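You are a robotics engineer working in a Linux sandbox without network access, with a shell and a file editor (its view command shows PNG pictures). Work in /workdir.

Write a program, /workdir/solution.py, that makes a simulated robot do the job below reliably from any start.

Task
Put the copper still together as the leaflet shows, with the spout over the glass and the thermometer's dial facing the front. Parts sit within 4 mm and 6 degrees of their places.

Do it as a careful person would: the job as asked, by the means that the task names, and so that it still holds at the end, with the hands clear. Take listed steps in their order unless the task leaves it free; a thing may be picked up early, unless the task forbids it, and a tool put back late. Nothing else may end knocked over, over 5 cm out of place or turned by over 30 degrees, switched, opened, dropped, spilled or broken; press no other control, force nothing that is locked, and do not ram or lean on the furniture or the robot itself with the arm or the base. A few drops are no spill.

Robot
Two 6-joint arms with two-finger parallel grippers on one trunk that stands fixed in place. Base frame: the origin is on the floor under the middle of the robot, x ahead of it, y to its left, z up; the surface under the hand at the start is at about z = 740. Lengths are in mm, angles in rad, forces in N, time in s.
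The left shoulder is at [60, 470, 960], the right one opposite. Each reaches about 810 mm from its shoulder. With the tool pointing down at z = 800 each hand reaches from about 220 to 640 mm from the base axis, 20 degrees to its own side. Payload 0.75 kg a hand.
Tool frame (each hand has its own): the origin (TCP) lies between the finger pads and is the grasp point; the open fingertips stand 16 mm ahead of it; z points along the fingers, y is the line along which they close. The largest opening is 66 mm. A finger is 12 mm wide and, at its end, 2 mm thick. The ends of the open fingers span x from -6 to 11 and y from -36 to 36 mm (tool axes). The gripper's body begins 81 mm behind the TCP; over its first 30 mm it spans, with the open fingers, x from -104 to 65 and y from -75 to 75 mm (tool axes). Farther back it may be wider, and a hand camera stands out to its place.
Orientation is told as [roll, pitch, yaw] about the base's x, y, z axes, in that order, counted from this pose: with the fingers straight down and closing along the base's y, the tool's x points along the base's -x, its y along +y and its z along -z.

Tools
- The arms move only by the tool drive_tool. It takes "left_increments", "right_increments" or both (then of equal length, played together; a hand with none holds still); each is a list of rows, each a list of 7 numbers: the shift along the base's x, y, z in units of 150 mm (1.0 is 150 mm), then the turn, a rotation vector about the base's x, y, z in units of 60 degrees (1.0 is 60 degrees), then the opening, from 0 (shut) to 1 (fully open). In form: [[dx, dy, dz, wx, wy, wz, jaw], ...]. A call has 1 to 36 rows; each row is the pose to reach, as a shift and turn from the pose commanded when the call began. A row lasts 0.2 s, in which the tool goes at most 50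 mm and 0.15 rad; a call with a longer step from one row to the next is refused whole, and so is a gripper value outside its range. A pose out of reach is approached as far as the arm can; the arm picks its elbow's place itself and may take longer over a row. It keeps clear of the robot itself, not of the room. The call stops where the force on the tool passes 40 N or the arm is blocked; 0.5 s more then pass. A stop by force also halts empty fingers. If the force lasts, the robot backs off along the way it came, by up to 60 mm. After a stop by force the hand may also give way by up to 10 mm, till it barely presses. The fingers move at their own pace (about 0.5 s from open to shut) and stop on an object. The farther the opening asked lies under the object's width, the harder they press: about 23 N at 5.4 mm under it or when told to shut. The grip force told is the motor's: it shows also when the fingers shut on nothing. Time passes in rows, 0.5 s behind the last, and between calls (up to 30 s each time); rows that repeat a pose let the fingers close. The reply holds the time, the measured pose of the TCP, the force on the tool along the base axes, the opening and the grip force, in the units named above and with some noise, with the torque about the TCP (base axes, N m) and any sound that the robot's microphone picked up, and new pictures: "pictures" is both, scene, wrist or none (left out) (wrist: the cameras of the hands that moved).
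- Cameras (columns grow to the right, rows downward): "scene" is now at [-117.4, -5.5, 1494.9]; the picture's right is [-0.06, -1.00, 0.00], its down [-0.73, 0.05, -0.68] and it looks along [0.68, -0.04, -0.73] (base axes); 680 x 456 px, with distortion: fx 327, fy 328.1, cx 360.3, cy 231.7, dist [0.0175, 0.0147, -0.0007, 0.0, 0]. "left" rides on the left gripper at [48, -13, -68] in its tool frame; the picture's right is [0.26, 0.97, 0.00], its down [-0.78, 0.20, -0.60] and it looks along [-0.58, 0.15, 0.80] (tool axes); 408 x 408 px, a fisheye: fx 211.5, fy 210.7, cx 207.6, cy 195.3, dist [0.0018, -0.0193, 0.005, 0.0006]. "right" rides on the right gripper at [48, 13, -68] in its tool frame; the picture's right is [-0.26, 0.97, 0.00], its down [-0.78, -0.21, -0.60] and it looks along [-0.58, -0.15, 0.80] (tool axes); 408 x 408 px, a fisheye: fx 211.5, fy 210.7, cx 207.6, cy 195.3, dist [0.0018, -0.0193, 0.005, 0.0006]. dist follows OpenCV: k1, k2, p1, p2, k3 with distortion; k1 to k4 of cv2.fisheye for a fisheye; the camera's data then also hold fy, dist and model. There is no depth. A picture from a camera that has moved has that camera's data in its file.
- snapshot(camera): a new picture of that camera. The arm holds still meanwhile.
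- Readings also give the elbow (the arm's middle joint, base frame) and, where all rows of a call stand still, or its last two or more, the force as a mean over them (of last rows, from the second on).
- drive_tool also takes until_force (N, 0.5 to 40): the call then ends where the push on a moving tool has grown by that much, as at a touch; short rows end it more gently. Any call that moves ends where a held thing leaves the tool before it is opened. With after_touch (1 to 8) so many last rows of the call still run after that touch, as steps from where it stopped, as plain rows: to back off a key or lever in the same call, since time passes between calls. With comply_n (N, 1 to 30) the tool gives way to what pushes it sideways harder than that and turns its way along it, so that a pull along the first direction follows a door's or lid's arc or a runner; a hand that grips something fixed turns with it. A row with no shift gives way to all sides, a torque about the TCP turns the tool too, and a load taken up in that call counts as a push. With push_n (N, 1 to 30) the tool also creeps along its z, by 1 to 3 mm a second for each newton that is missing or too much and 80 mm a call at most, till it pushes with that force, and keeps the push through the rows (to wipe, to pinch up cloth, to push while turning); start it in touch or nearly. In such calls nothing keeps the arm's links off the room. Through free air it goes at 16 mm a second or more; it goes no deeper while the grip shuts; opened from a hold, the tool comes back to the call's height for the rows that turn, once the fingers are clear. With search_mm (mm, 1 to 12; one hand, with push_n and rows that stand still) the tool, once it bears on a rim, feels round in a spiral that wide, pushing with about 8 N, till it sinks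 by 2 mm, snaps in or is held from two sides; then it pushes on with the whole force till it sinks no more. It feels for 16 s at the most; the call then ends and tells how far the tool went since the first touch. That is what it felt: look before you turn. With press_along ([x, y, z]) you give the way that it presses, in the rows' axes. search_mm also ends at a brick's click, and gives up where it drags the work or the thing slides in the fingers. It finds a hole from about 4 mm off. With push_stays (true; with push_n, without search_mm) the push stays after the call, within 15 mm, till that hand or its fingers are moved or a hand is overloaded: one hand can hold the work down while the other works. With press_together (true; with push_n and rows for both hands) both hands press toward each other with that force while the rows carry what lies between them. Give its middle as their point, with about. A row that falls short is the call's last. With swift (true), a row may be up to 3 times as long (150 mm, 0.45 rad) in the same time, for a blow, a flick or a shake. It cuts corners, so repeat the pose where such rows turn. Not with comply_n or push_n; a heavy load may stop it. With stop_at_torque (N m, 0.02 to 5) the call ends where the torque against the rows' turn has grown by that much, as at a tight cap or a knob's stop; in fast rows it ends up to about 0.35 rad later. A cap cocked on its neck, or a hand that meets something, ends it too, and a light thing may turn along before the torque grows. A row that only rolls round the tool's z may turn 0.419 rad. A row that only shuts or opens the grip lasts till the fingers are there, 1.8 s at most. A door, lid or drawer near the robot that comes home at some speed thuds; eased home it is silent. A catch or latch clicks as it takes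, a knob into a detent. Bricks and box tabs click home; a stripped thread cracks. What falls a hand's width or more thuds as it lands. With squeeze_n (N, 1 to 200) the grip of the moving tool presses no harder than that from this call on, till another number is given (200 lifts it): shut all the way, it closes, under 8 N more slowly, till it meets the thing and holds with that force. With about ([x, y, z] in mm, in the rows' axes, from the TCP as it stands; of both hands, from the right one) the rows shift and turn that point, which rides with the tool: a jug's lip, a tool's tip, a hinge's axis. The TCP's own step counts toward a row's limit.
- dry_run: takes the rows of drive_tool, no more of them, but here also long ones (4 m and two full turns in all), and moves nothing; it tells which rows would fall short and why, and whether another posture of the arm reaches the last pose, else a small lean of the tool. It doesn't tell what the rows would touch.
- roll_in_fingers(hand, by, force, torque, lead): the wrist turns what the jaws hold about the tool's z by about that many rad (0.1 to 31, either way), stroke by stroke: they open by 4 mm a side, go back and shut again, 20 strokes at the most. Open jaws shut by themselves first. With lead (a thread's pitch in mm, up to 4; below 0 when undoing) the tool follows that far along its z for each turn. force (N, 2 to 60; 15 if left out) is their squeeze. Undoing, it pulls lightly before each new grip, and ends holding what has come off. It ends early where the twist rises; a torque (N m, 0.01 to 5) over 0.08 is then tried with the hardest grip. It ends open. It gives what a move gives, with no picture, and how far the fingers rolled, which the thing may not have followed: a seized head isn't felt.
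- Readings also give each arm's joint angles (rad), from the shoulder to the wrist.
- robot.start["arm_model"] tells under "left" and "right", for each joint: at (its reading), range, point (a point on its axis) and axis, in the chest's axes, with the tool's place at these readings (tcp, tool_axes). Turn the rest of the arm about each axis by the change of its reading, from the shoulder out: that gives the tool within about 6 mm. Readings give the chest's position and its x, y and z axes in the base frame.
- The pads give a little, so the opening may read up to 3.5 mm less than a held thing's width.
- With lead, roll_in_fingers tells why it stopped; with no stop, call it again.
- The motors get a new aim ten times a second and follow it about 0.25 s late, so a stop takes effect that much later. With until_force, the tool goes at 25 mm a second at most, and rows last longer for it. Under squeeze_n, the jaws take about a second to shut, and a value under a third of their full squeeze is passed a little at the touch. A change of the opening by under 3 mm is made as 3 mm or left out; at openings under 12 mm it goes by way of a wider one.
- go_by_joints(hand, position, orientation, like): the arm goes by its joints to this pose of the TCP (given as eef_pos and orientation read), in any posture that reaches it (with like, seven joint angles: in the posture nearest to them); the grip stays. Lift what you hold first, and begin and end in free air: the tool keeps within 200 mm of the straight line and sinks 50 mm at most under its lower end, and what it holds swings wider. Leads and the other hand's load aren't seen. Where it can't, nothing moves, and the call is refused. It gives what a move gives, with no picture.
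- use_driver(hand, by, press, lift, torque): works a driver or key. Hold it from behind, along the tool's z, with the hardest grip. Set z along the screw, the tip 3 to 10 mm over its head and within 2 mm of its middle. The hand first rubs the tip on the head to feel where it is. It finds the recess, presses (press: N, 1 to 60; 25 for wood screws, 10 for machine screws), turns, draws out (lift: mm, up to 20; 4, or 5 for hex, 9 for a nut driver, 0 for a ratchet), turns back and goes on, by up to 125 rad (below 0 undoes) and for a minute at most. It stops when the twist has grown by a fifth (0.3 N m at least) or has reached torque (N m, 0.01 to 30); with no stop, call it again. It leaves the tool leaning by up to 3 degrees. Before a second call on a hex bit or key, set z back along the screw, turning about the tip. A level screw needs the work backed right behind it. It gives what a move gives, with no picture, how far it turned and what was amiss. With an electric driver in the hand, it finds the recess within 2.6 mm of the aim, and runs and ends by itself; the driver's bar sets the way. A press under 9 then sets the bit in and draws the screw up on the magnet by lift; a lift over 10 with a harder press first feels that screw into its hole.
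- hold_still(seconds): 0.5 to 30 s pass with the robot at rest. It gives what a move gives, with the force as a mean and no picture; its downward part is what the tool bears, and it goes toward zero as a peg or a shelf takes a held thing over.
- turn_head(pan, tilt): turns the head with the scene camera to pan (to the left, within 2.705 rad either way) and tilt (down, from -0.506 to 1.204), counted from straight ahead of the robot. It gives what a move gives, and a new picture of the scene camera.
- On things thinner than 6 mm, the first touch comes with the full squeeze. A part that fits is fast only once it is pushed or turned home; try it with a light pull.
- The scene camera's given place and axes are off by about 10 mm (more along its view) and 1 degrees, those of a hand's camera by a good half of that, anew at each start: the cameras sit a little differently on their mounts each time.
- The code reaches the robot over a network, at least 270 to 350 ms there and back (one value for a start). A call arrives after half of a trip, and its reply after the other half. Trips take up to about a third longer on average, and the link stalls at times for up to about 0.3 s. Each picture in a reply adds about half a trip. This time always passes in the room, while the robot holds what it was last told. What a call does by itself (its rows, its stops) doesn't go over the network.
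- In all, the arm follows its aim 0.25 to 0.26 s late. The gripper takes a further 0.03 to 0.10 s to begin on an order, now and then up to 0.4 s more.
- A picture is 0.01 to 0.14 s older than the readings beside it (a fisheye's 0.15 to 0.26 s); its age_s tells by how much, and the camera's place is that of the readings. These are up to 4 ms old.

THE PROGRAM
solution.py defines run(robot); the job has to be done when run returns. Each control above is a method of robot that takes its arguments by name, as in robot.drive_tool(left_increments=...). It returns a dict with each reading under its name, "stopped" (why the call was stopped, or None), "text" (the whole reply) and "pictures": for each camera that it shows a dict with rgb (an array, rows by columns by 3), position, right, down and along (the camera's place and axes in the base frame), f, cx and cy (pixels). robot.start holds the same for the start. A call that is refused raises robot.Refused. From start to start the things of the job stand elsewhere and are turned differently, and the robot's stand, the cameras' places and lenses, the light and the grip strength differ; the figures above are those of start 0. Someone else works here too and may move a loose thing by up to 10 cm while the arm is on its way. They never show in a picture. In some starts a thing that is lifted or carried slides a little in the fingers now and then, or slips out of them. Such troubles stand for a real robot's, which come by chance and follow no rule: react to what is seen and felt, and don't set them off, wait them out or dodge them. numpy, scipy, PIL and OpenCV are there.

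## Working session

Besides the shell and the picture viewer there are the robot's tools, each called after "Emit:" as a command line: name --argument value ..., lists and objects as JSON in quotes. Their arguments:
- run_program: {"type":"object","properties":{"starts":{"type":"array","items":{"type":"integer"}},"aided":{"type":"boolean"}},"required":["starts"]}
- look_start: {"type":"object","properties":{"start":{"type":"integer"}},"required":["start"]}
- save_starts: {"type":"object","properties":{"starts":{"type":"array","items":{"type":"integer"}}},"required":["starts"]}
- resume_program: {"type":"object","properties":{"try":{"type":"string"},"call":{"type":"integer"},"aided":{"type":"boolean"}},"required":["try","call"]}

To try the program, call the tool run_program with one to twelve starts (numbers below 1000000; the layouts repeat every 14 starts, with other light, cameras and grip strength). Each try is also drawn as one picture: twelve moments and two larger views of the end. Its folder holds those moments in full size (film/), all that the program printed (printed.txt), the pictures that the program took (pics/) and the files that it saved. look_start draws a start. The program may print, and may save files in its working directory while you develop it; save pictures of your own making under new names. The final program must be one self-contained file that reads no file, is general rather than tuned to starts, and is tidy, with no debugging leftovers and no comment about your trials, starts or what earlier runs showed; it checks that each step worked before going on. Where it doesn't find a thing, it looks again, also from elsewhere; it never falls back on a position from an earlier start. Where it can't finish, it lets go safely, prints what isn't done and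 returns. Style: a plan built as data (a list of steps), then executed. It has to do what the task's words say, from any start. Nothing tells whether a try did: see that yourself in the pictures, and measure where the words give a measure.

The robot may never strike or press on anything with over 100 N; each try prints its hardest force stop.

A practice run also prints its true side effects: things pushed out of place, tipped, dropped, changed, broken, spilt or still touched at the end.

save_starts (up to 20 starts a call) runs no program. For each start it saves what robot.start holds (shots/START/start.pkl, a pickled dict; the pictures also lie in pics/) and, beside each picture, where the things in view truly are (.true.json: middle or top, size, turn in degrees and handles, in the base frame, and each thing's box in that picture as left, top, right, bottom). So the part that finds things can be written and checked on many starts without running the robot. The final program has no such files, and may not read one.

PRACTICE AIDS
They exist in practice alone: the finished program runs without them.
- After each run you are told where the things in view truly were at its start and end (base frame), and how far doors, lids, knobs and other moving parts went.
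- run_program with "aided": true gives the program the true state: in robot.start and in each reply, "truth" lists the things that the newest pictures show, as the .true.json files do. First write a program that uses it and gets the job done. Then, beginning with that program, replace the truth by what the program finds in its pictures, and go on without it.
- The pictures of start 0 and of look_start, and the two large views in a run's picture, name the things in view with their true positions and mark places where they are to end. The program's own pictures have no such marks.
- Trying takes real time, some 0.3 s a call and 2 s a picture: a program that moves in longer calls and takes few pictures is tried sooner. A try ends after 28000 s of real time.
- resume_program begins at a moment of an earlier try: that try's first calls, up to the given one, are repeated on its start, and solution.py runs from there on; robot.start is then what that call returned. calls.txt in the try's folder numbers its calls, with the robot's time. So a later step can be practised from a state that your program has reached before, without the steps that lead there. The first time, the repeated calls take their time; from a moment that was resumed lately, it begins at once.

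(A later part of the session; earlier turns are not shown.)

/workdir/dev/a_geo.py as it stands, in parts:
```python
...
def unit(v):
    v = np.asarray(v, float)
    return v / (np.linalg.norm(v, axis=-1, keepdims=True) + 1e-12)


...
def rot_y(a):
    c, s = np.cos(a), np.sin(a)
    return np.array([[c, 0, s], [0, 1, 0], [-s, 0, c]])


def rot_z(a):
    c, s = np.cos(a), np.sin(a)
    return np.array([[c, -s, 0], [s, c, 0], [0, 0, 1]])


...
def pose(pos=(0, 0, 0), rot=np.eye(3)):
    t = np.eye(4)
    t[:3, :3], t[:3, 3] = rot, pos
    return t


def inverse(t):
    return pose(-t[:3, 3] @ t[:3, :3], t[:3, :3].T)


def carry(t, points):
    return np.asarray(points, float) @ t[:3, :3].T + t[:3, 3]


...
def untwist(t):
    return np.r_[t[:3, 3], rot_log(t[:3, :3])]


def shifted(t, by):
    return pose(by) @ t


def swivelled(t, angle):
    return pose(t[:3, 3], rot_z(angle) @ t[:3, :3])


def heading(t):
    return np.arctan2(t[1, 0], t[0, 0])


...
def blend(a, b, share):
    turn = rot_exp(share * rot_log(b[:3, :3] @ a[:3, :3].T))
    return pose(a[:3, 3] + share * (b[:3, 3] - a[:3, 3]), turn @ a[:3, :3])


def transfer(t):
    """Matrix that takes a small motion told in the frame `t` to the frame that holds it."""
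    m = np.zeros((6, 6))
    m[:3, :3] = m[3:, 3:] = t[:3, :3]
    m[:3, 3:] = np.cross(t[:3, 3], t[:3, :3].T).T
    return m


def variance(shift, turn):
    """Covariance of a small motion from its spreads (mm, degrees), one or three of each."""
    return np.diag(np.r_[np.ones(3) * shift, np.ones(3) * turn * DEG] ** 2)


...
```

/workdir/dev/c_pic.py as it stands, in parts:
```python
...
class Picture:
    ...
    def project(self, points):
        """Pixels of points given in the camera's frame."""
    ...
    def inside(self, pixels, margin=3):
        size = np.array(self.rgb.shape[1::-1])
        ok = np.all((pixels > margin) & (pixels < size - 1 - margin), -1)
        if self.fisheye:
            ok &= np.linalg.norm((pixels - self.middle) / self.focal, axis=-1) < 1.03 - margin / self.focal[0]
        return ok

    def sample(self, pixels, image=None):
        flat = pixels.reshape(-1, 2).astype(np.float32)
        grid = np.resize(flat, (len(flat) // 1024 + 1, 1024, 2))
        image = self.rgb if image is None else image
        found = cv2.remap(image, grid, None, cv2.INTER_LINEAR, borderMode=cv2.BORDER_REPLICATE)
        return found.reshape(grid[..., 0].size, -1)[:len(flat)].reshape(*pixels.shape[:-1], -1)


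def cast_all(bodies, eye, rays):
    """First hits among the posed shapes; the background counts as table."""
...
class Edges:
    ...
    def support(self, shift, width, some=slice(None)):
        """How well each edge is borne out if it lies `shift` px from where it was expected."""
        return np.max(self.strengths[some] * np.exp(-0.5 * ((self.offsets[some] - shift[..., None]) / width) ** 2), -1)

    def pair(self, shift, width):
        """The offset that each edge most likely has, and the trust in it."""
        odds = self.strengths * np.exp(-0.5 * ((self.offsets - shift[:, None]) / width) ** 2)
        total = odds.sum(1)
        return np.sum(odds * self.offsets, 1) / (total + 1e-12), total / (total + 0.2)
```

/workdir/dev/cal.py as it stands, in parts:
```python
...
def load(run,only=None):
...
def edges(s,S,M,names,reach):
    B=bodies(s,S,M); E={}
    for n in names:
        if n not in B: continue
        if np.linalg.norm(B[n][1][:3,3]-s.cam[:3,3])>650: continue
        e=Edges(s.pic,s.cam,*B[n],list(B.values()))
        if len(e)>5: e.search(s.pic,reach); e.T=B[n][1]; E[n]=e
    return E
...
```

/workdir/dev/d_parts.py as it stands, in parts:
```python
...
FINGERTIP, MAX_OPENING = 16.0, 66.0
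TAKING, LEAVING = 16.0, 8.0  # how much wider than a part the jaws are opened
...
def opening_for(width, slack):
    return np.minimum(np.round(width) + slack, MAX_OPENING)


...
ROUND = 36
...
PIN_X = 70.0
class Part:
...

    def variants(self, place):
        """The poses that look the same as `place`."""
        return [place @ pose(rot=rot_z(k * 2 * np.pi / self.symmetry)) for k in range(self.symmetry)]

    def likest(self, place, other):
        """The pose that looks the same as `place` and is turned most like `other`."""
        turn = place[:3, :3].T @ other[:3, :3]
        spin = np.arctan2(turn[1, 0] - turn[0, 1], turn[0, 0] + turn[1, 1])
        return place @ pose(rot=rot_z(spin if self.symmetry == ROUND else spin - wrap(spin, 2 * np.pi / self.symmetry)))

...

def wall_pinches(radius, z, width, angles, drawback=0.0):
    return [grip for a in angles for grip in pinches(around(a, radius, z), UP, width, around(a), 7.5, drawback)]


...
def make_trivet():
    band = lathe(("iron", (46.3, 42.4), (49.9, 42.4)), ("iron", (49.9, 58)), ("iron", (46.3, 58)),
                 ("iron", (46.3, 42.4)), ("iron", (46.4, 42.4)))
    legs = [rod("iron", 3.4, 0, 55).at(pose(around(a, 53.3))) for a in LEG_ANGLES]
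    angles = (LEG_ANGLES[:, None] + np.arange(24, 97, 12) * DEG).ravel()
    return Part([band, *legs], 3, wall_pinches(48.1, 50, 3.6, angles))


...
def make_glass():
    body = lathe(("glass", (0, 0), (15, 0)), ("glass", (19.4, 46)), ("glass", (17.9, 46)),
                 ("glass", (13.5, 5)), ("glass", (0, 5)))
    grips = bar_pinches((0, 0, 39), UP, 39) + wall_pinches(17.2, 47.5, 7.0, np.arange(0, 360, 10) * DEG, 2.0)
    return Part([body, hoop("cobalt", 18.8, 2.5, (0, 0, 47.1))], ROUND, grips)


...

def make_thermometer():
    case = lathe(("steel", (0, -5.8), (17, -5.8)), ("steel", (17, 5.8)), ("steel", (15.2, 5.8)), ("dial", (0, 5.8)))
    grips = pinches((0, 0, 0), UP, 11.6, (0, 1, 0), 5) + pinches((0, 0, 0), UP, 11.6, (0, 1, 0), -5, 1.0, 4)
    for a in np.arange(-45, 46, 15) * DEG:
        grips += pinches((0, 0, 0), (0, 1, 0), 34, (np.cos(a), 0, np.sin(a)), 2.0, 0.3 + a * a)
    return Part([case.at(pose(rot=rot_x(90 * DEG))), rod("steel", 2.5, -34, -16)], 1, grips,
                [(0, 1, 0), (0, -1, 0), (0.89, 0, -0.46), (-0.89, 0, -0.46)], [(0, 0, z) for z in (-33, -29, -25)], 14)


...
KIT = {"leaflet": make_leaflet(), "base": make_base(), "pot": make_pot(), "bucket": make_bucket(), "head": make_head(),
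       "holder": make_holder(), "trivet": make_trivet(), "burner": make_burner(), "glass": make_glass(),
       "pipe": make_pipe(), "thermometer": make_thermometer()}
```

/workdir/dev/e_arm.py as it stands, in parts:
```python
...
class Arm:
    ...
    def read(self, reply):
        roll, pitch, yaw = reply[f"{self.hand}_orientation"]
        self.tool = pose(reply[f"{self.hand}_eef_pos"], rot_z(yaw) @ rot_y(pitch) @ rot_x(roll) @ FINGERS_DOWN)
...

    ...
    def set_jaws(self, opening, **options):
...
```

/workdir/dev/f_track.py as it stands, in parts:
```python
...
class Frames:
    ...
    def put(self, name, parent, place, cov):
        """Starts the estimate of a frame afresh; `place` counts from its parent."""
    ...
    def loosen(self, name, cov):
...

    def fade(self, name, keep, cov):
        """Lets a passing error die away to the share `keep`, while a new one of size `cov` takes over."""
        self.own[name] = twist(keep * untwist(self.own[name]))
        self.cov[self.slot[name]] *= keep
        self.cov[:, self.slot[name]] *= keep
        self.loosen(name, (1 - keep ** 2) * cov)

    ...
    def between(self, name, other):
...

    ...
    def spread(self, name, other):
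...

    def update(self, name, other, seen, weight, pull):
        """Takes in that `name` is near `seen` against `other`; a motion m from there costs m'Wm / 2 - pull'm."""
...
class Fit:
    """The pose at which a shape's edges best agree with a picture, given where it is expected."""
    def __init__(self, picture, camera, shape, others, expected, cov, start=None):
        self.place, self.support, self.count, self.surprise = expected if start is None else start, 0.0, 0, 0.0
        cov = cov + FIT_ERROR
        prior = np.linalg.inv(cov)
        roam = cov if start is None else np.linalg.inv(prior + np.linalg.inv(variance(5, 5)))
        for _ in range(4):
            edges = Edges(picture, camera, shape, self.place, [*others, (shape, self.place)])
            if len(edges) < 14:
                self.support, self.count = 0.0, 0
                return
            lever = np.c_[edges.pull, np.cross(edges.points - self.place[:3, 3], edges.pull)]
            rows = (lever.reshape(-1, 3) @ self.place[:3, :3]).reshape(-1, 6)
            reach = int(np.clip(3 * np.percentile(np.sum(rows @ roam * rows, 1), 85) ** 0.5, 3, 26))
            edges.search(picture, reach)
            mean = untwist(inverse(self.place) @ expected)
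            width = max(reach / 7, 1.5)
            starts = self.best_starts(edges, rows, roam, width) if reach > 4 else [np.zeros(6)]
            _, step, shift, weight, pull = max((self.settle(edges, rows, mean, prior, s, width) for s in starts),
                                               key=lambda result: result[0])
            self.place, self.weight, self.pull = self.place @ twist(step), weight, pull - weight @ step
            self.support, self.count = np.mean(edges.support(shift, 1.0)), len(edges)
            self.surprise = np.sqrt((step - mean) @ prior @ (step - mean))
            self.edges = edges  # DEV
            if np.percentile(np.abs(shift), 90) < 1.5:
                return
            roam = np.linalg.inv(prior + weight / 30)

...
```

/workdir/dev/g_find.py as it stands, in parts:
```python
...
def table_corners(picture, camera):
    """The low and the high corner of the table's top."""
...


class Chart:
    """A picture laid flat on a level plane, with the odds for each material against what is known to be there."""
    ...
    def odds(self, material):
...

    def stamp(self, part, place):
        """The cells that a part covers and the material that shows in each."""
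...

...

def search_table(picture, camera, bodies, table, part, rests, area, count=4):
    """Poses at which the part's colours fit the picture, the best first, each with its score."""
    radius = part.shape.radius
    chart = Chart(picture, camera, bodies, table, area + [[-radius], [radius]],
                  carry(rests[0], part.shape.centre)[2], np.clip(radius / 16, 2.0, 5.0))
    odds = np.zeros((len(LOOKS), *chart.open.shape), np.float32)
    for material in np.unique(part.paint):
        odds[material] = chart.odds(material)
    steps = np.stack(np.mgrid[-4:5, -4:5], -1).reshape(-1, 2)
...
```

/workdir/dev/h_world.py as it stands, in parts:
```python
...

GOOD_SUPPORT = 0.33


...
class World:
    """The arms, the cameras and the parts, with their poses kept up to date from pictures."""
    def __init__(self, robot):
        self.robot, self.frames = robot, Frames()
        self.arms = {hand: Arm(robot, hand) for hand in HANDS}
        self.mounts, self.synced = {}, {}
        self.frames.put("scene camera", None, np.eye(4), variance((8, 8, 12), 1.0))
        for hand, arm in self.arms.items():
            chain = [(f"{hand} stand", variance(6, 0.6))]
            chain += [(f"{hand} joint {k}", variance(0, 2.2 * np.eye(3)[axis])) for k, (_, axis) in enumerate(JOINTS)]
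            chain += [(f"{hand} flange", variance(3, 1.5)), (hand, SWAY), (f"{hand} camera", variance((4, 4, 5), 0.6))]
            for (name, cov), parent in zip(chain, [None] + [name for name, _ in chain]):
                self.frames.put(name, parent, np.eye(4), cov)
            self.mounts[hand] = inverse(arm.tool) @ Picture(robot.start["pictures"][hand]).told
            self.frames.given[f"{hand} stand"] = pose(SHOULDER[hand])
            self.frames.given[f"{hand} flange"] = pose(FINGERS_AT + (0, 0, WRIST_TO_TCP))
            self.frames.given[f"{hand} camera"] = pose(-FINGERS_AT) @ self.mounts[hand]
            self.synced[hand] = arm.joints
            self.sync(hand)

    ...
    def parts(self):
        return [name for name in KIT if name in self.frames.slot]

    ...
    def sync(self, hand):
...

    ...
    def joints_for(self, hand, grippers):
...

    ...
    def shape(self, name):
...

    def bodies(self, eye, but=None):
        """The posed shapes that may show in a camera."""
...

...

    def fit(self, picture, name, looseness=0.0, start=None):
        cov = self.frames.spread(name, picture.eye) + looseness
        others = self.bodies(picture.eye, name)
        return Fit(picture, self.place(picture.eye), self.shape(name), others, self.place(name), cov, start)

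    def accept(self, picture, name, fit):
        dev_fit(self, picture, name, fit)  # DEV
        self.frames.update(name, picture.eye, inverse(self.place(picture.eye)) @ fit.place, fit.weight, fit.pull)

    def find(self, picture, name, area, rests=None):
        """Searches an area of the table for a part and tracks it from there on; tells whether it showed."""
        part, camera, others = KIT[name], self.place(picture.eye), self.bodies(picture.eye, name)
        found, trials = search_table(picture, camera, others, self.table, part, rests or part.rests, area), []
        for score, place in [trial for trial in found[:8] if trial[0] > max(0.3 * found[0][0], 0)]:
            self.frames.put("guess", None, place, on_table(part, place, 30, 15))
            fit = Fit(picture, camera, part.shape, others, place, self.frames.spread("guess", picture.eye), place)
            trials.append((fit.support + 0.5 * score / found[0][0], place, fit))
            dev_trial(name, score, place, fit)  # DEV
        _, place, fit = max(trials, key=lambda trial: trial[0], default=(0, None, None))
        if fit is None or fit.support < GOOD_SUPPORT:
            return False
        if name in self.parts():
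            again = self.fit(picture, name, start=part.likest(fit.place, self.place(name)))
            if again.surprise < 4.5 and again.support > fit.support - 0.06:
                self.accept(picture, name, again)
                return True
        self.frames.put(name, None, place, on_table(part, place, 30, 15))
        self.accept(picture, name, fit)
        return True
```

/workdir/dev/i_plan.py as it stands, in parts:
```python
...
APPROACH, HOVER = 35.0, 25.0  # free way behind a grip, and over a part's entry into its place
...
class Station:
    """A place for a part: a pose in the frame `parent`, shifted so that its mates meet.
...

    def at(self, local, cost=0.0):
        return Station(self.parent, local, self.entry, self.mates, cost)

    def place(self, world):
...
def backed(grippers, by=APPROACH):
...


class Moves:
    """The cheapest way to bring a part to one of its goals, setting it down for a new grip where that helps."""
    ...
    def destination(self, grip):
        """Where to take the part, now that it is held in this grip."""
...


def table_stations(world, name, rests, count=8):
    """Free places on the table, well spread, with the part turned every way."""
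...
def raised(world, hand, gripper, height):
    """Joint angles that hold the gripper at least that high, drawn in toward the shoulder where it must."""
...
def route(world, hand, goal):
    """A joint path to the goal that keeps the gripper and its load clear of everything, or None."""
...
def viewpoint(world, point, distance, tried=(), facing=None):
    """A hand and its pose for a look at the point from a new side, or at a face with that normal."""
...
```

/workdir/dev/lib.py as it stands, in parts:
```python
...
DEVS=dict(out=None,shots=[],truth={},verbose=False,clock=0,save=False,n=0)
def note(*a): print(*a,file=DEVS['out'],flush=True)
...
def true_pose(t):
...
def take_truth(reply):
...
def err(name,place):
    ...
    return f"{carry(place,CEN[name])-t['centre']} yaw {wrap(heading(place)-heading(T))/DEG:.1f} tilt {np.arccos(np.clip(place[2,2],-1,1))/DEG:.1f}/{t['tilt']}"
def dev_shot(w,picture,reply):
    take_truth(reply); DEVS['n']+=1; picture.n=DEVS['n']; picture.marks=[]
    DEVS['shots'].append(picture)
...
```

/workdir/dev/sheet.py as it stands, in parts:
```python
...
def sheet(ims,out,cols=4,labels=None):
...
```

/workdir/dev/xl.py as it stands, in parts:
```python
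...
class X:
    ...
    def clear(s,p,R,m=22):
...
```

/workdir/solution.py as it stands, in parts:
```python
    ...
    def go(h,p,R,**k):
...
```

```bash
cd /workdir/dev; sed -i 's/around(a), 7.5, drawback)/around(a), beyond, drawback)/; s/def wall_pinches(radius, z, width, angles, drawback=0.0)/def wall_pinches(radius, z, width, angles, beyond, drawback=0.0)/; s/wall_pinches(17.2, 47.5, 7.0, np.arange(0, 360, 10) \* DEG, 2.0)/wall_pinches(17.2, 48, 7.0, np.arange(0, 360, 10) * DEG, 6.3, 2.0)/; s/wall_pinches(48.1, 50, 3.6, angles))/wall_pinches(48.1, 51, 3.6, angles, 7.0))/' d_parts.py
python - <<'E'
s=open('d_parts.py').read()
s=s.replace('''rod("steel", 2.5, -34, -16)], 1, grips,''','''rod("steel", 2.5, -34, -16)], 2, grips,''')
s=s.replace('''    def variants(self, place):
        """The poses that look the same as `place`."""
        return [place @ pose(rot=rot_z(k * 2 * np.pi / self.symmetry)) for k in range(self.symmetry)]

''','')
open('d_parts.py','w').write(s)

s=open('f_track.py').read()
s=s.replace('''    def fade(self''','''    def respin(self, name, turn):
        """Tells the same estimate in axes that are turned by `turn`."""
        slot, back = self.slot[name], transfer(inverse(turn))
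        self.own[name] = self.own[name] @ turn
        self.cov[slot] = back @ self.cov[slot]
        self.cov[:, slot] = self.cov[:, slot] @ back.T

    def fade(self''')
open('f_track.py','w').write(s)

s=open('g_find.py').read()
a=s.index("def search_table")
s=s[:a]+'''class Search:
    """Scores poses of a part on the table by how well its colours fit a picture."""

    def __init__(self, picture, camera, bodies, table, part, area, height):
        self.part, self.radius = part, part.shape.radius
        self.chart = Chart(picture, camera, bodies, table, area + [[-self.radius], [self.radius]],
                           height, np.clip(self.radius / 25, 1.5, 5.0))
        self.odds = np.zeros((len(LOOKS), *self.chart.open.shape), np.float32)
        for material in np.unique(part.paint):
            self.odds[material] = self.chart.odds(material)

    def slide(self, place, reach):
        """The best score and pose within about `reach` mm of a pose."""
        cells, paint = self.chart.stamp(self.part, place)
        steps = GRID_STEPS * round(reach / self.chart.cell / 4 + 0.49)
        some = slice(None, None, len(cells) // 400 + 1 if reach else 1)
        at = np.clip(cells[some] + steps[:None if reach else 1, None], 0, np.array(self.chart.open.shape) - 1)
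        scores = self.odds[paint[some], at[..., 0], at[..., 1]].mean(1) * len(cells) * self.chart.cell ** 2
        return scores.max(), shifted(place, (*steps[np.argmax(scores)] * self.chart.cell, 0))

    def turns(self, place):
        upright = place[2, 2] > 0.95
        return np.arange(0, 360 / (self.part.symmetry if upright else 1), 12) * DEG

    def candidates(self, rests, count):
        """Scores and poses, the best first, from the likeliest few spots."""
        found = []
        spots = self.chart.spots(self.odds[np.unique(self.part.paint)].max(0), self.radius, count)
        for spot, rest in itertools.product(spots, rests):
            places = [swivelled(rest, turn) for turn in self.turns(rest)]
            places = [shifted(place, (*(spot - carry(place, self.part.shape.centre)[:2]), 0)) for place in places]
            found += peaks([self.slide(self.slide(place, self.radius / 2)[1], self.chart.cell) for place in places])
        return sorted(found, key=lambda trial: -trial[0])

    def spins(self, place):
        """The best scores and poses when the part is turned on its spot."""
        return peaks([self.slide(swivelled(place, turn), 0) for turn in self.turns(place)])


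def peaks(trials):
    scores = np.array([score for score, _ in trials])
    tops = np.flatnonzero((scores >= np.roll(scores, 1)) & (scores >= np.roll(scores, -1)))
    return [trials[k] for k in tops[np.argsort(-scores[tops])[:2]]]
'''
s=s.replace("1360\n","1360\nGRID_STEPS = np.stack(np.mgrid[-4:5, -4:5], -1).reshape(-1, 2)\n")
open('g_find.py','w').write(s)

s=open('h_world.py').read()
a=s.index("    def fit(self, picture")
s=s[:a]+'''    def fit(self, picture, name, looseness=0.0, start=None):
        cov = self.frames.spread(name, picture.eye) + looseness
        others = self.bodies(picture.eye, name)
        return Fit(picture, self.place(picture.eye), self.shape(name), others, self.place(name), cov, start)

    def accept(self, picture, name, fit):
        dev_fit(self, picture, name, fit)  # DEV
        self.frames.update(name, picture.eye, inverse(self.place(picture.eye)) @ fit.place, fit.weight, fit.pull)
        if name == "thermometer" and picture.fisheye:
            self.read_dial(picture)

    def track(self, picture, name, may_jump=False):
        """Corrects a pose from the picture; tells whether the thing showed where it was expected, or near."""
        fit = self.fit(picture, name)
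        if may_jump:
            jump = on_table(KIT[name], self.place(name), 5, 5) if self.frames.parent[name] is None else variance(4, 6)
            loose = self.fit(picture, name, jump)
            if loose.support > max(fit.support + 0.07, GOOD_SUPPORT) or fit.surprise > MOST_SURPRISE:
                note("      jump", name, f"{fit.support:.2f} {fit.surprise:.1f} -> {loose.support:.2f}", untwist(inverse(self.place(name)) @ loose.place) / (1, 1, 1, DEG, DEG, DEG))  # DEV
                self.frames.loosen(name, jump)
                fit = loose
        if fit.support < GOOD_SUPPORT or fit.surprise > MOST_SURPRISE:
            dev_miss(self, picture, name, fit)  # DEV
            return False
        self.accept(picture, name, fit)
        return True

    def perches(self, name, area):
        """Poses in which a part may stand or lie within the area."""
        rests = KIT[name].rests
        if name in PERCHES and "holder" in self.parts():
            perch = self.place("holder") @ PERCHES[name]
            if np.all((area[0] - 30 < perch[:2, 3]) & (perch[:2, 3] < area[1] + 30)):
                return [*rests, shifted(rests[0], PERCHES[name][:3, 3] * UP)]
        return rests

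    def borne(self, name, place):
        """Whether the table or the holder can bear a part in this pose."""
        lowest = carry(place, KIT[name].cloud)[:, 2].min()
        if "holder" not in self.parts() or name not in PERCHES:
            return True
        off = np.abs(carry(inverse(self.place("holder")), place[:3, 3]))
        near = np.linalg.norm((self.place("holder") @ PERCHES[name] - place)[:2, 3]) < 22
        return near if lowest > TABLE_Z + 6 else off[0] > 117 or off[1] > 32

    def find(self, picture, name, centre=None, reach=0.0):
        """Searches the table, or the area round `centre`, for a part and tracks it; tells whether it showed."""
        area = self.table if centre is None else centre[:2] + np.array([[-reach], [reach]])
        part, camera, others = KIT[name], self.place(picture.eye), self.bodies(picture.eye, name)
        search = Search(picture, camera, others, self.table, part, area, carry(part.rests[0], part.shape.centre)[2])
        found = [trial for trial in search.candidates(self.perches(name, area), 4) if self.borne(name, trial[1])]
        top = max([score for score, _ in found], default=0)

        def examine(place):
            self.frames.put("guess", None, place, on_table(part, place, 30, 15))
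            fit = Fit(picture, camera, part.shape, others, place, self.frames.spread("guess", picture.eye), place)
            merit = fit.support + (0.4 if picture.fisheye else 1.0) * search.slide(fit.place, 0)[0] / top
            dev_trial(name, merit, place, fit)  # DEV
            return merit, place, fit

        trials = [examine(place) for score, place in found[:10] if score > max(0.3 * top, 0)]
        if not trials:
            return False
        _, place, fit = max(trials, key=lambda trial: trial[0])
        if part.symmetry != ROUND and part.pinches:
            for _, spun in search.spins(fit.place):
                trials.append(examine(pose((*spun[:2, 3], place[2, 3]), rot_z(heading(spun @ inverse(place))) @ place[:3, :3])))
        _, place, fit = max(trials, key=lambda trial: trial[0])
        if fit.support < (GOOD_SUPPORT if picture.fisheye else GOOD_SUPPORT / 3):
            return False
        again = name in self.parts() and self.fit(picture, name, start=part.likest(fit.place, self.place(name)))
        if again and again.surprise < MOST_SURPRISE and again.support > fit.support - 0.04:
            fit = again
        else:
            self.frames.put(name, None, place, on_table(part, place, 30, 15))
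            self.doubts(name)
        if picture.fisheye:
            self.confirmed.add(name)
        self.accept(picture, name, fit)
        return True

    def doubts(self, name):
        self.confirmed.discard(name)
        if name == "thermometer":
            self.dial_odds = 0.0

    def read_dial(self, picture):
        """Tells the thermometer's dial from its plain back by the marks on it, and turns the estimate to suit."""
        camera, place = self.place(picture.eye), self.place("thermometer")
        eye = carry(inverse(place), camera[:3, 3])
        x, z = np.mgrid[-13:13.1, -13:13.1].reshape(2, -1)
        face = np.c_[x, np.full(len(x), 5.8 * np.sign(eye[1])), z][np.hypot(x, z) < 13.2]
        pixels, rays = picture.project(carry(inverse(camera) @ place, face)), carry(place, face) - camera[:3, 3]
        depth = cast_all(self.bodies(picture.eye, "thermometer"), camera[:3, 3], unit(rays))[0]
        shown = picture.inside(pixels) & (depth > np.linalg.norm(rays, axis=1))
        size = shown.mean() * abs(unit(eye)[1]) * (150 / np.linalg.norm(eye)) ** 2
        if shown.mean() < 0.9 or abs(unit(eye)[1]) < 0.35 or size < 0.25:
            return
        light = np.log(picture.sample(pixels[shown])[:, 1] + 14)
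        trend = np.c_[face[shown], face[shown] ** 2]
        marks = np.std(light - trend @ np.linalg.lstsq(trend, light, rcond=None)[0])
        self.dial_odds += np.clip(2 * np.log(marks / DIAL_MARKS), -1.5, 1.5) * -np.sign(eye[1])
        note(f"      dial marks {marks:.3f} size {size:.2f} side {np.sign(eye[1])} odds {self.dial_odds:.1f}", dev_side(self, picture))  # DEV
        if self.dial_odds < 0:
            self.frames.respin("thermometer", pose(rot=rot_z(np.pi)))
            self.dial_odds *= -1

    def prominence(self, picture, name):
        """How large a part shows in a picture, roughly."""
        points = carry(self.frames.between(name, picture.eye), KIT[name].coarse)
        shown = picture.inside(picture.project(points), 12).mean()
        return shown, np.sqrt(shown) * KIT[name].shape.radius / np.linalg.norm(points, axis=1).mean()

    def look(self, hand, *focus):
        """Takes a picture with a hand's camera and corrects all that shows in it; returns the names of those things."""
        picture, held, seen = self.snapshot(hand), self.held(hand), set()
        if held:
            self.frames.loosen(held, variance(0.3, 0.4))
        else:
            self.track(picture, hand)
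        sizes = {name: self.prominence(picture, name) for name in self.parts() if name != "leaflet"}
        for name in sorted(sizes, key=lambda name: -sizes[name][1]):
            shown, size = sizes[name]
            if name in self.confirmed:
                if (size > 0.09 or name in focus) and self.track(picture, name, name in focus or name == held):
                    seen.add(name)
            elif shown > 0.85 and size > 0.12 and self.find(picture, name, self.place(name)[:3, 3], 60):
                seen.add(name)
        self.picture = picture
        dev_looked(self, picture, seen, focus)  # DEV
        return seen

    def overview(self, names):
        """Roughly places these parts from a picture of the whole table."""
        picture = self.snapshot("scene")
        if self.table is None:
            self.table = table_corners(picture, self.place(picture.eye))
        for name in sorted(self.confirmed - {self.held(hand) for hand in HANDS}):
            self.track(picture, name)
        return [name for name in names if self.find(picture, name)]
'''
s=s.replace("GOOD_SUPPORT = 0.33\n",'''GOOD_SUPPORT, MOST_SURPRISE = 0.33, 5.0
DIAL_MARKS = 0.03  # unevenness of the light on a face from which it counts as the dial
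PERCHES = {"pipe": pose((-27.5, 0, 12)), "thermometer": pose((94, 0, 12))}  # in the holder
''')
s=s.replace("        self.mounts, self.synced = {}, {}\n","        self.mounts, self.synced, self.confirmed = {}, {}, set()\n        self.table, self.picture, self.dial_odds = None, None, 0.0\n")
open('h_world.py','w').write(s)

s=open('i_plan.py').read()
s=s.replace('''    def at(self, local, cost=0.0):
        return Station(self.parent, local, self.entry, self.mates, cost)
''','''    def turned(self, angle, cost=0.0):
        return Station(self.parent, self.local @ pose(rot=rot_z(angle)), self.entry, self.mates, cost)
''')
open('i_plan.py','w').write(s)
E
cat > j_act.py <<'E'


# ---------------------------------------------------------------- acting

PARKED = {hand: np.array([side * 0.6, 0, 1.45, 0, 1.65, side * 0.6]) for hand, side in zip(HANDS, (1, -1))}
PRESS = 2.5  # how far below its place a part is aimed
SEATED = 2.5, 4 * DEG


class Hitch(Exception):
    """A move didn't work out as planned."""


class Worker:
    """Looks for parts, takes them and sets them down, checking each move in the pictures."""

    def __init__(self, robot):
        self.robot, self.world, self.parked = robot, World(robot), set()

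    def follow(self, hand, path, speed, free=True):
        self.parked.discard(hand)
        done = self.world.arms[hand].follow(path, speed, free)
        self.world.sync(hand)
        if not done and free:
            raise Hitch(f"the {hand} arm was stopped")

    def travel(self, hand, joints):
        path = route(self.world, hand, joints)
        if path is None:
            raise Hitch(f"the {hand} arm has no free way")
        self.follow(hand, path, 30.0 if self.world.held(hand) else 42.0)

    def park(self, *hands):
        for hand in hands:
            if hand not in self.parked:
                self.travel(hand, PARKED[hand])
                self.parked.add(hand)

    def reach(self, hand, gripper):
        """Brings the gripper to a pose, or as near as the arm can, with the other arm out of the way."""
        self.park(*(other for other in HANDS if other != hand))
        self.travel(hand, raised(self.world, hand, gripper, 0))

    def nudge(self, hand, gripper, speed=10.0, free=True):
        """A short straight move."""
        here = self.world.place(hand)
        count = int(gap(here, gripper)[0] / 25) + 1
        path = self.world.joints_for(hand, np.array([blend(here, gripper, (k + 1) / count) for k in range(count)]))
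        self.follow(hand, np.clip(path, JOINT_LOW - 0.05, JOINT_HIGH + 0.02), speed, free)

    def view(self, point, distance, tried, facing=None):
        """Puts a hand's camera where it sees the point, from another side than those tried; returns the hand."""
        choice = viewpoint(self.world, point, distance, tried, facing)
        if choice is None:
            raise Hitch("no hand can get a view")
        hand, gripper = choice
        self.reach(hand, gripper)
        self.open_wide(hand)
        tried.append(self.world.place(f"{hand} camera")[:3, 3])
        return hand

    def open_wide(self, hand):
        if self.world.arms[hand].opening < MAX_OPENING:
            self.world.arms[hand].set_jaws(MAX_OPENING)

    def centre(self, name):
        return carry(self.world.place(name), KIT[name].shape.centre)

    def survey(self):
        """Finds the parts from above, and learns where each hand's camera and fingers truly are."""
        world = self.world
        for hand in HANDS:
            self.follow(hand, [PARKED[hand]], 42.0)
        self.parked.update(HANDS)
        self.robot.turn_head(pan=0.0, tilt=0.75)
        world.overview(KIT)
        for hand, side in zip(HANDS, (1, -1)):
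            for x, y, lean in ((360, 130, 10), (500, 250, 25), (400, 400, 0)):
                turn = rot_z(np.arctan2(side * (y - 470), x - 60)) @ rot_y(-lean * DEG)
                self.reach(hand, pose((x, side * y, TABLE_Z + 210), turn @ FINGERS_DOWN))
                world.arms[hand].set_jaws(15.0 if x == 500 else MAX_OPENING)
                world.look(hand)

    def locate(self, name):
        """Makes sure from near where a part is, searching farther and farther afield if it isn't there."""
        world = self.world
        for spot, reach, distance in self.likely_spots(name):
            tried = []
            for _ in range(2):
                hand = self.view(spot, distance, tried)
                seen = world.look(hand, name)
                on_table = name not in world.parts() or world.frames.parent[name] is None
                if world.find(world.picture, name, spot, reach) if on_table else name in seen:
                    if self.confirm(name, tried):
                        return
        raise Hitch(f"the {name} can't be found")

    def likely_spots(self, name):
        world = self.world
        if name in world.parts():
            yield self.centre(name), 130, 70 + KIT[name].shape.radius
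            world.forget(name)
        self.park(*HANDS)
        if world.overview([name]):
            yield self.centre(name), 80, 70 + KIT[name].shape.radius
            world.forget(name)
        for y, x in itertools.product((-450, -250, 0, 250, 450), (650, 400)):
            yield np.array([x, y, TABLE_Z]), 170, 200

    def confirm(self, name, tried):
        """The small thermometer has to show alike from two sides, and to show which face is its dial."""
        world = self.world
        if name != "thermometer":
            return True
        for _ in range(4):
            before = world.place(name)
            hand = self.view(self.centre(name), 70, tried, None if world.dial_odds > 1 else before[:3, 1])
            seen = world.look(hand, name)
            if not (world.find(world.picture, name, before[:3, 3], 30) if world.frames.parent[name] is None else name in seen):
                return False
            far, turn = gap(before, KIT[name].likest(world.place(name), before))
            if far < 4 and turn < 12 * DEG and world.dial_odds > 1:
                return True
        return False

    def take(self, name, moves):
        """Grips a part as planned and lifts it clear."""
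        world, hand, planned = self.world, moves.hand, self.world.place(name)
        arm, part = world.arms[hand], KIT[name]

        def grasp(back):
            place = part.likest(world.place(name), planned)
            far, turn = gap(place, planned)
            if far > 12 or turn > 10 * DEG:
                raise Hitch(f"the {name} has moved")
            return backed(swivelled(place, moves.swivel) @ moves.grip, back)

        self.reach(hand, grasp(80))
        for back in (28, 0, 0):
            if name not in world.look(hand, name):
                raise Hitch(f"the {name} isn't where it was")
            if back:
                arm.set_jaws(opening_for(moves.width, TAKING))
            far, turn = gap(world.place(hand), grasp(back))
            note(f"    approach {back}: off {far:.1f} mm {turn / DEG:.1f} deg")  # DEV
            if far > 2 or turn > 2 * DEG:
                self.nudge(hand, grasp(back), 10.0, back > 0)
        arm.set_jaws(0)
        world.sync(hand)
        grip = inverse(swivelled(world.place(name), moves.swivel)) @ world.place(hand)
        centred = pose(inverse(moves.grip)[:3, 3] * (0, 1, 0) + inverse(grip)[:3, 3] * (1, 0, 1), grip[:3, :3].T)
        note(f"    closed: width {arm.width:.1f} of {moves.width}, grip off", untwist(inverse(moves.grip) @ grip) / (1, 1, 1, DEG, DEG, DEG))  # DEV
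        if not max(moves.width - 6.5, 0.3) < arm.width < moves.width + 4:
            raise Hitch(f"the fingers missed the {name}")
        world.frames.put(name, hand, centred, variance(1.2, 2.0 + abs(moves.swivel) / DEG / 3))
        self.nudge(hand, shifted(world.place(hand), (0, 0, 12 + HOVER)), 6.0)
        self.watch(hand)

    def watch(self, hand, *focus):
        """Looks at the held part, and makes sure that it is still in the fingers."""
        name = self.world.held(hand)
        seen = self.world.look(hand, name, *focus)
        note("    held", name, untwist(self.world.frames.between(name, hand)) / (1, 1, 1, DEG, DEG, DEG), f"width {self.world.arms[hand].width:.1f}") if DEVS["verbose"] else 0  # DEV
        if name not in seen:
            raise Hitch(f"the {name} has slipped")

    def set_down(self, name, hand, station):
        """Lowers the held part into its place, tries again where it catches, and lets go."""
        world = self.world
        near = [other for other in (station.parent, *(other for _, other, _ in station.mates)) if other]

        def holding(height):
            return shifted(station.place(world), (0, 0, height)) @ world.frames.between(hand, name)

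        def off():
            return untwist(inverse(station.place(world)) @ world.place(name))

        self.reach(hand, holding(station.entry + HOVER))
        self.watch(hand, *near)
        for attempt in range(6):
            for _ in range(3):
                self.nudge(hand, holding(station.entry + 5))
                self.watch(hand, *near)
                note("    over", off() / (1, 1, 1, DEG, DEG, DEG))  # DEV
                if gap(world.place(hand), holding(station.entry + 5))[0] < 3:
                    break
            self.nudge(hand, holding(-PRESS), 4.0, False)
            world.jostle(*near)
            self.watch(hand, *near)
            note("    down", off() / (1, 1, 1, DEG, DEG, DEG), world.arms[hand].reply[f"{hand}_contact_force"])  # DEV
            if (world.place(name) - station.place(world))[2, 3] < SEATED[0]:
                return self.let_go(hand, station.parent, *near)
            self.nudge(hand, shifted(world.place(hand), (0, 0, 6)), 5.0)
        raise Hitch(f"the {name} doesn't go into its place")

    def let_go(self, hand, parent, *near):
        world, arm, name = self.world, self.world.arms[hand], self.world.held(hand)
        arm.set_jaws(opening_for(arm.width + 2, LEAVING))
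        if name:
            world.frames.put(name, parent, world.frames.between(name, parent), variance(1.0, 1.5))
        self.nudge(hand, backed(world.place(hand)), 8.0)
        if name:
            world.jostle(*near)
            world.look(hand, name, *near)
E
cat > k_run.py <<'E'


# ---------------------------------------------------------------- the job


class Seat:
    """One step of the leaflet: a part, its place on the base, and the turns of it that are as good."""

    def __init__(self, name, at, entry, turns=1, mates=()):
        self.name, self.text = name, f"put the {name} in its place"
        station = Station("base", pose(at), entry, mates)
        self.goals = [station.turned(k * 2 * np.pi / turns) for k in range(turns)]

    def holds(self, world):
        if self.name not in world.parts() or world.frames.parent[self.name] != "base":
            return False
        place = world.place(self.name)
        gaps = [gap(place, goal.place(world)) for goal in self.goals]
        far, turn = min(gaps, key=lambda pair: pair[1])
        if len(gaps) == ROUND:
            turn = np.arccos(min(place[2, 2], 1))
        note(f"  check {self.name}: {far:.1f} mm {turn / DEG:.1f} deg; in base", world.frames.between(self.name, "base")[:3, 3], dev_seat(self.name))  # DEV
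        return far < SEATED[0] and turn < SEATED[1]

    def stopovers(self, world):
        rests = KIT[self.name].rests
        stations = table_stations(world, self.name, {"pipe": rests[1:3], "thermometer": rests[1:2]}.get(self.name, rests[:1]))
        if self.name == "thermometer":
            stations += [self.goals[0].turned(angle * DEG, 1.0) for angle in range(30, 331, 30)]
        return stations

    def attempt(self, worker):
        world = worker.world
        worker.locate(self.name)
        if self.holds(world):
            return
        moves = Moves(world, self.name, self.goals, lambda: self.stopovers(world))
        note(f"  plan {self.name}: {moves.hand} cost {moves.cost:.1f} width {moves.width} swivel {moves.swivel / DEG:.0f} tilt {np.arccos(-(world.place(self.name) @ moves.grip)[2, 2]) / DEG:.0f}")  # DEV
        if not np.isfinite(moves.cost):
            raise Hitch(f"no hand can move the {self.name}")
        worker.take(self.name, moves)
        station = moves.destination(world.frames.between(moves.hand, self.name))
        if station is None:
            raise Hitch(f"the {self.name} can't be set down in this grip")
        note("  to", station.parent, station.local[:3, 3], round(heading(station.local) / DEG))  # DEV
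        worker.set_down(self.name, moves.hand, station)


PLAN = [
    Seat("burner", (-85, 0, 16.4), 4, ROUND),
    Seat("trivet", (-85, 0, 10), 7, 3),
    Seat("pot", (-85, 0, 65), 4, 2, [((0, 0, 0), "trivet", (0, 0, 55.3))]),
    Seat("head", (-85, 0, 135), 19, ROUND, [((0, 0, 18.4), "pot", (0, 0, 88))]),
    Seat("glass", (131.3, 0, 16.4), 4, ROUND),
    Seat("bucket", (55, 0, 73), 6),
    Seat("pipe", (-15, 0, 165), 12, 1, [((-PIN_X, 0, 48), "head", (0, 0, 78)), ((PIN_X, 0, 12), "bucket", (0, 0, 104))]),
    Seat("thermometer", (-55, 0, 282), 12, 1, [((0, 0, -22), "pipe", (-40, 0, 95))]),
]


def run(robot):
    worker = Worker(robot)
    DEVS["worker"] = worker  # DEV
    worker.survey()
    worker.locate("base")
    for step in PLAN:
        for _ in range(3):
            try:
                step.attempt(worker)
            except Hitch as hitch:
                note("HITCH", hitch)  # DEV
                for hand in HANDS:
                    if worker.world.held(hand):
                        worker.let_go(hand, "base")
            if step.holds(worker.world):
                break
    worker.park(*HANDS)
E
python - <<'E'
s=open('h_world.py').read()
s=s.replace('''    def read_dial(''','''    def forget(self, name):
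        self.doubts(name)
        self.lost.add(name)

    def jostle(self, *names):
        """Allows for these things having shifted a little at a touch."""
        for name in set(names):
            on_base = self.frames.parent[name] is not None
            self.frames.loosen(name, variance(0.3, 0.3) if on_base else on_table(KIT[name], self.place(name), 0.5, 0.2) / 2)

    def read_dial(''')
s=s.replace("if name in self.frames.slot]","if name in self.frames.slot and name not in self.lost]")
s=s.replace("self.mounts, self.synced, self.confirmed = {}, {}, set()","self.mounts, self.synced, self.confirmed, self.lost = {}, {}, set(), set()")
s=s.replace("            self.doubts(name)\n        if picture.fisheye","            self.doubts(name)\n            self.lost.discard(name)\n        if picture.fisheye")
open('h_world.py','w').write(s)
s=open('lib.py').read()
a=s.index("def dev_shot")
s=s[:a]+'''import copy
def dev_shot(w,picture,reply):
    take_truth(reply); DEVS['n']+=1; picture.n=DEVS['n']; picture.marks=[]; picture.log=[]
    if DEVS['save']:
        d=dict(reply['pictures'][picture.eye.split()[0]]); d['rgb']=cv2.imencode('.png',d['rgb'])[1]
        st={k:copy.deepcopy(v) for k,v in w.__dict__.items() if k not in('robot','arms','picture')}
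        pickle.dump(dict(pic=d,eye=picture.eye,state=st,truth=dict(DEVS['truth']),arms={h:(a.joints,a.width) for h,a in w.arms.items()}),open(f'w{picture.n:03d}.pkl','wb'))
def restore(f):
    d=pickle.load(open(f,'rb')); w=World.__new__(World); w.__dict__.update(d['state'])
    class A: pass
    w.arms={}
    for h,(j,wd) in d['arms'].items(): a=A(); a.joints,a.width=j,wd; w.arms[h]=a
    d['pic']['rgb']=cv2.imdecode(d['pic']['rgb'],1); p=Picture(d['pic']); p.eye=d['eye']; p.marks=[]; p.log=[]; p.n=0; DEVS['truth']=d['truth']; w.snapshot=lambda c:p
    return w,p
def dev_fit(w,picture,name,fit):
    e=fit.edges; px=picture.project(carry(inverse(w.place(picture.eye))@fit.place@inverse(fit.at),e.points))
    picture.marks.append((name,px,e.support(np.sum((px-e.pixels)*e.normal,1),1.)))
    picture.log.append(f'{name[:4]} {fit.support:.2f}/{fit.surprise:.1f}')
def dev_miss(w,picture,name,fit):
    if fit.count: picture.log.append(f'{name[:4].upper()}! {fit.support:.2f}/{fit.surprise:.1f}'); picture.marks.append((name,fit.edges.pixels,np.zeros(len(fit.edges))-1))
def dev_looked(w,picture,seen,focus):
    note(f'   #{picture.n} {picture.eye[0]}',' '.join(picture.log),*([focus[0],err(focus[0],w.place(focus[0]))] if focus and focus[0] in w.parts() else []))
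    if DEVS['save']: cv2.imwrite(f'v{picture.n:03d}.jpg',drawn(picture))
def dev_trial(name,score,place,fit):
    if DEVS['verbose']>1: note(f'        trial {name} {score:.2f} sup {fit.support:.2f} n {fit.count}',fit.place[:3,3],err(name,fit.place))
def dev_side(w,picture):
    t=DEVS['truth'].get('thermometer')
    return '' if t is None else 'true: '+('dial' if carry(inverse(true_pose(t)[1]),w.place(picture.eye)[:3,3])[1]<0 else 'back')
def dev_seat(name):
    t=DEVS['truth']
    if name not in t or 'base' not in t: return ''
    T=inverse(true_pose(t['base'])[1])@true_pose(t[name])[1]
    return f"true {T[:3,3]} yaw {heading(T)/DEG:.0f} tilt {t[name]['tilt']}"
def drawn(picture,scale=2):
    im=cv2.resize(picture.rgb[:,:,::-1].astype(np.uint8),None,fx=scale,fy=scale,interpolation=cv2.INTER_CUBIC)
    for name,px,s in picture.marks:
        for u,v in zip(px,s): cv2.circle(im,tuple((((u+.5)*scale-.5)*8).round().astype(int)),5,(0,255,0) if v>.3 else (255,0,255) if v>=0 else (0,0,255),-1,cv2.LINE_AA,3)
    return np.ascontiguousarray(im[::-1,::-1]) if picture.fisheye else im
class Spy:
    def __init__(s,r): s.r=r; s.start=r.start; s.Refused=r.Refused; s.calls=0
    def __getattr__(s,k):
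        def f(**kw):
            s.calls+=1; r=getattr(s.r,k)(**kw); take_truth(r); DEVS['clock']=r.get('clock',DEVS['clock'])
            snd=[l for l in r.get('text','').split('\\n') if 'sound' in l.lower() or 'heard' in l.lower()]
            if snd: note('SOUND',s.calls,snd)
            return r
        return f
def dev_run(robot,job=None):
    import traceback
    DEVS['out']=open('out.txt','w'); DEVS['save']=True; take_truth(robot.start); t=time.time()
    try: (job or run)(Spy(robot))
    except Exception: traceback.print_exc(file=DEVS['out']); print('CRASH')
    note('END clock',DEVS['clock'],'real',round(time.time()-t),'cpu',round(time.process_time()))
'''
open('lib.py','w').write(s)
s=open('f_track.py').read()
s=s.replace("            self.place, self.weight, self.pull =","            self.at = self.place  # DEV\n            self.place, self.weight, self.pull =")
open('f_track.py','w').write(s)
E
cat > t13.py <<'E'
from lib import *
import sys
class Fake:
    def __init__(s,d): s.start=d['start']; s.r=None
    def snapshot(s,camera): return dict(pictures={camera:s.r['pic']},truth=s.r['truth'])
def feed(w,r):
    w.robot.r=r
    for h in HANDS: w.arms[h].joints=r['joints'][h]; w.arms[h].width=r['width'][h]; w.sync(h)
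if __name__=='__main__':
  DEVS['verbose']=int(sys.argv[1]); ims=[]
  for f in sorted(glob.glob('../runs/00[89]_*/log.pkl'))[:int(sys.argv[2])]:
    d=pickle.load(open(f,'rb')); DEVS['truth']={}
    for r in d['log']: take_truth(r)
    w=World(Fake(d)); feed(w,d['log'][1]); t=time.time(); print(f,set(KIT)-set(w.overview(KIT)),time.time()-t)
    for r in d['log'][2:]:
        feed(w,r); w.look(r['cam']); ims.append(drawn(w.picture,1))
    print(time.time()-t)
    for n in w.parts(): print('  ',n,n in w.confirmed,err(n,w.place(n)))
  from sheet import sheet; sheet(ims[:10],'../pics/s.png',4)
E
python t13.py 0 5
```

```text
../runs/008_start14/log.pkl set() 6.091305732727051
   #2 l left 0.76/2.2 head 0.71/1.3
   #3 l left 0.90/0.6 head 0.99/0.1
   #4 l left 0.82/0.6 head 0.64/0.9
   #5 l left 0.88/0.6 triv 0.94/0.9 head 0.63/1.3
   #6 l left 0.87/0.8 hold 0.92/1.6 pipe 0.86/0.5 triv 0.88/0.8
   #7 r righ 0.79/2.2 hold 0.78/1.6 buck 0.82/0.5 pipe 0.88/0.6
   #8 r righ 0.90/0.8 hold 0.98/0.4 buck 0.82/0.6
   #9 r righ 0.75/0.6 hold 0.88/1.3 pipe 0.84/0.8
   #10 r righ 0.86/0.4 hold 0.89/0.1 pipe 0.86/0.8 triv 0.86/0.6
   #11 r righ 0.83/0.4 hold 0.91/0.7 pipe 0.77/0.6 triv 0.93/0.6
8.806157350540161
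   leaflet False -
   base False [-12.2  -6.8   0.5] yaw -0.7 tilt 0.0/0
   pot False [-12.2  -5.3  -0. ] yaw -1.4 tilt 0.0/0
   bucket True [-12.7  -6.    0. ] yaw -0.7 tilt 0.0/0
   head True [ 0.6 -5.9  0. ] yaw -0.0 tilt 0.1/0
   holder True [-11.   -9.1  -0. ] yaw -0.5 tilt 0.0/0
   trivet True [-2.3 -9.6 -0. ] yaw -0.7 tilt 0.0/0
   burner False [-11.8  -5.2   0. ] yaw -0.0 tilt 0.0/0
   glass False [-11.7 -11.9  -0. ] yaw 0.0 tilt 0.0/0
   pipe True [-11.7  -9.5   0.5] yaw -0.4 tilt 0.0/0
   thermometer False [-18.7  -7.5   0.9] yaw 2.9 tilt 62.7/62
../runs/009_start15/log.pkl {'trivet'} 5.6123387813568115
   #13 l left 0.84/3.4 pot 0.83/1.9 head 0.65/0.7
   #14 l left 0.86/1.0 pot 0.90/0.6 head 0.92/0.1
   #15 l left 0.87/0.8 head 0.65/1.7
   #16 l left 0.88/0.6
   #17 l left 0.84/0.9 hold 0.89/1.0 pipe 0.75/0.2 buck 0.68/0.5
   #18 r righ 0.81/2.2 hold 0.75/0.9 pipe 0.86/0.2 buck 0.68/1.0
   #19 r righ 0.89/0.8 hold 0.61/0.7
   #20 r righ 0.82/0.5 hold 0.63/0.8 buck 0.74/0.5 pipe 0.93/0.3
   #21 r righ 0.86/0.4 pipe 0.80/0.3 hold 0.67/0.6 buck 0.73/0.8
   #22 r righ 0.82/0.4 base 0.84/0.8 hold 0.74/0.6 pipe 0.81/0.4 buck 0.74/0.6
9.510710000991821
   leaflet False -
   base True [ 9.  -5.6  0.5] yaw -0.1 tilt 0.0/0
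   pot True [ 9.5 -3.2 -0. ] yaw 0.1 tilt 0.1/0
   bucket True [18.9  0.5 -0. ] yaw 36.2 tilt 0.0/0
   head True [11.4 -1.4  0. ] yaw -0.0 tilt 0.0/0
   holder True [ 8.7 -7.2  0. ] yaw -0.2 tilt 0.0/0
   burner False [12.  -4.3 -0. ] yaw -0.0 tilt 0.0/0
   glass False [ 7.  -6.9 -0. ] yaw -0.0 tilt 0.0/0
   pipe True [ 8.3 -7.4  0.5] yaw -0.0 tilt 0.0/0
   thermometer False [ 4.2 -9.4 -0.5] yaw 23.6 tilt 0.0/0
../runs/009_start16/log.pkl {'trivet'} 6.0200111865997314
   #24 l left 0.75/1.9
   #25 l left 0.87/1.3
   #26 l left 0.81/1.0 head 0.78/1.1
   #27 l left 0.84/0.9 head 0.72/1.1
   #28 l left 0.87/0.7 base 0.89/0.8 hold 0.76/0.7 pipe 0.79/1.1
   #29 r righ 0.86/0.7 hold 0.87/0.5 buck 0.82/0.8 pipe 0.94/0.8 base 0.72/0.9
   #30 r righ 0.88/1.2 hold 0.55/0.4 buck 0.81/0.8 PIPE! 0.00/0.0 base 0.77/0.4
   #31 r righ 0.86/0.5 hold 0.86/0.6 pipe 0.83/0.8
   #32 r righ 0.93/0.3 hold 0.83/0.5 pipe 0.83/0.4 base 0.76/0.4
   #33 r righ 0.92/0.4 base 0.93/0.6 hold 0.81/0.5 pipe 0.81/0.3
9.064457416534424
   leaflet False -
   base True [6.1 4.1 0.5] yaw 0.8 tilt 0.1/0
   pot False [ 0.6  5.7 -0. ] yaw 0.0 tilt 0.0/0
   bucket True [ 7.6  2.8 -0. ] yaw 0.5 tilt 0.0/0
   head True [ 2.6  8.3 -0. ] yaw -0.0 tilt 0.0/0
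   holder True [ 8.8  4.8 -0. ] yaw 0.5 tilt 0.0/0
   burner False [ 5.1  6.9 -0. ] yaw 0.0 tilt 0.0/0
   glass False [7.  1.4 0. ] yaw -0.0 tilt 0.0/0
   pipe True [8.3 4.9 0.5] yaw 0.6 tilt 0.0/0
   thermometer False [ 34.2  -8.  -20.2] yaw 37.3 tilt 90.0/0
../runs/009_start17/log.pkl set() 6.770089626312256
   #35 l left 0.82/2.3 triv 0.91/2.4
   #36 l left 0.88/0.9 triv 0.92/0.4
   #37 l left 0.87/0.9 triv 0.93/1.8 head 0.73/2.0
   #38 l left 0.85/0.6 triv 0.94/1.1
   #39 l left 0.78/0.6 hold 0.70/2.3 buck 0.81/0.1 pipe 0.77/2.3
   #40 r righ 0.84/2.1 hold 0.80/1.5 pipe 0.63/0.3 buck 0.82/1.5
   #41 r righ 0.90/2.3 hold 0.41/0.8 buck 0.81/0.7
   #42 r righ 0.81/1.1 HOLD! 0.29/2.0 pipe 0.92/0.9
   #43 r righ 0.75/1.1 hold 0.66/2.1 pipe 0.78/1.1
   #44 r righ 0.65/0.9 base 0.77/3.2 buck 0.84/1.4 hold 0.75/1.7 pipe 0.80/1.3 triv 0.77/2.1
10.062671184539795
   leaflet False -
   base True [14.1 27.3  0.7] yaw 1.7 tilt 0.0/0
   pot False [ 1.3 23.7 -0. ] yaw 2.2 tilt 0.0/0
   bucket True [19.1 25.9 -0.1] yaw 0.9 tilt 0.1/0
   head True [ 4.5 41.2  0. ] yaw -0.0 tilt 0.0/0
   holder True [22.  30.2  0.1] yaw 1.6 tilt 0.0/0
   trivet True [ 5.4 34.9 -0.1] yaw 1.8 tilt 0.2/0
   burner False [ 9.3 32.5 -0. ] yaw -0.0 tilt 0.0/0
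   glass False [20.  27.2 -0. ] yaw -0.0 tilt 0.0/0
   pipe True [21.2 30.6  0.4] yaw 2.0 tilt 0.0/0
   thermometer False [-400.3 1165.6   -7.2] yaw -53.6 tilt 90.0/62
../runs/009_start18/log.pkl set() 6.4980340003967285
   #46 l left 0.72/1.8 pot 0.91/1.4 head 0.65/0.9
   #47 l left 0.80/1.8 pot 0.80/0.3 head 0.67/0.3
   #48 l left 0.84/0.7
   #49 l left 0.87/0.8
   #50 l left 0.88/0.7 base 0.80/1.5 pot 0.77/1.2 hold 0.81/0.7 pipe 0.85/0.2 buck 0.86/0.2
   #51 r righ 0.80/1.3 hold 0.78/0.4 buck 0.63/0.8 pipe 0.87/0.5 base 0.72/0.8
   #52 r righ 0.84/1.6 hold 0.64/0.2 buck 0.72/1.2 base 0.59/0.1
   #53 r righ 0.79/0.9 hold 0.77/0.7 pipe 0.78/0.6
   #54 r righ 0.83/0.5 hold 0.77/0.6 pipe 0.83/0.5 base 0.61/0.7
   #55 r righ 0.81/0.4 base 0.77/1.3 hold 0.71/0.5 pot 0.58/0.3 pipe 0.76/0.1 buck 0.85/0.3
10.503596544265747
   leaflet False -
   base True [-1.2 -2.7  0.6] yaw 0.4 tilt 0.0/0
   pot True [-0.9 -1.3 -0. ] yaw 0.1 tilt 0.1/0
   bucket True [ 26.3 -27.1   0. ] yaw -122.1 tilt 0.0/0
   head True [-1.3 -0.6  0. ] yaw 0.0 tilt 0.0/0
   holder True [ 0.7 -3.1 -0.1] yaw 0.2 tilt 0.0/0
   trivet False [-473.7 -972.8    0. ] yaw -43.0 tilt 0.0/0
   burner False [-2.4 -1.  -0. ] yaw -0.0 tilt 0.0/0
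   glass False [-0.  -4.3 -0. ] yaw -0.0 tilt 0.0/0
   pipe True [ 0.1 -3.4  0.5] yaw 0.3 tilt 0.0/0
   thermometer False [0.8 1.7 7.9] yaw -79.9 tilt 62.7/90
```

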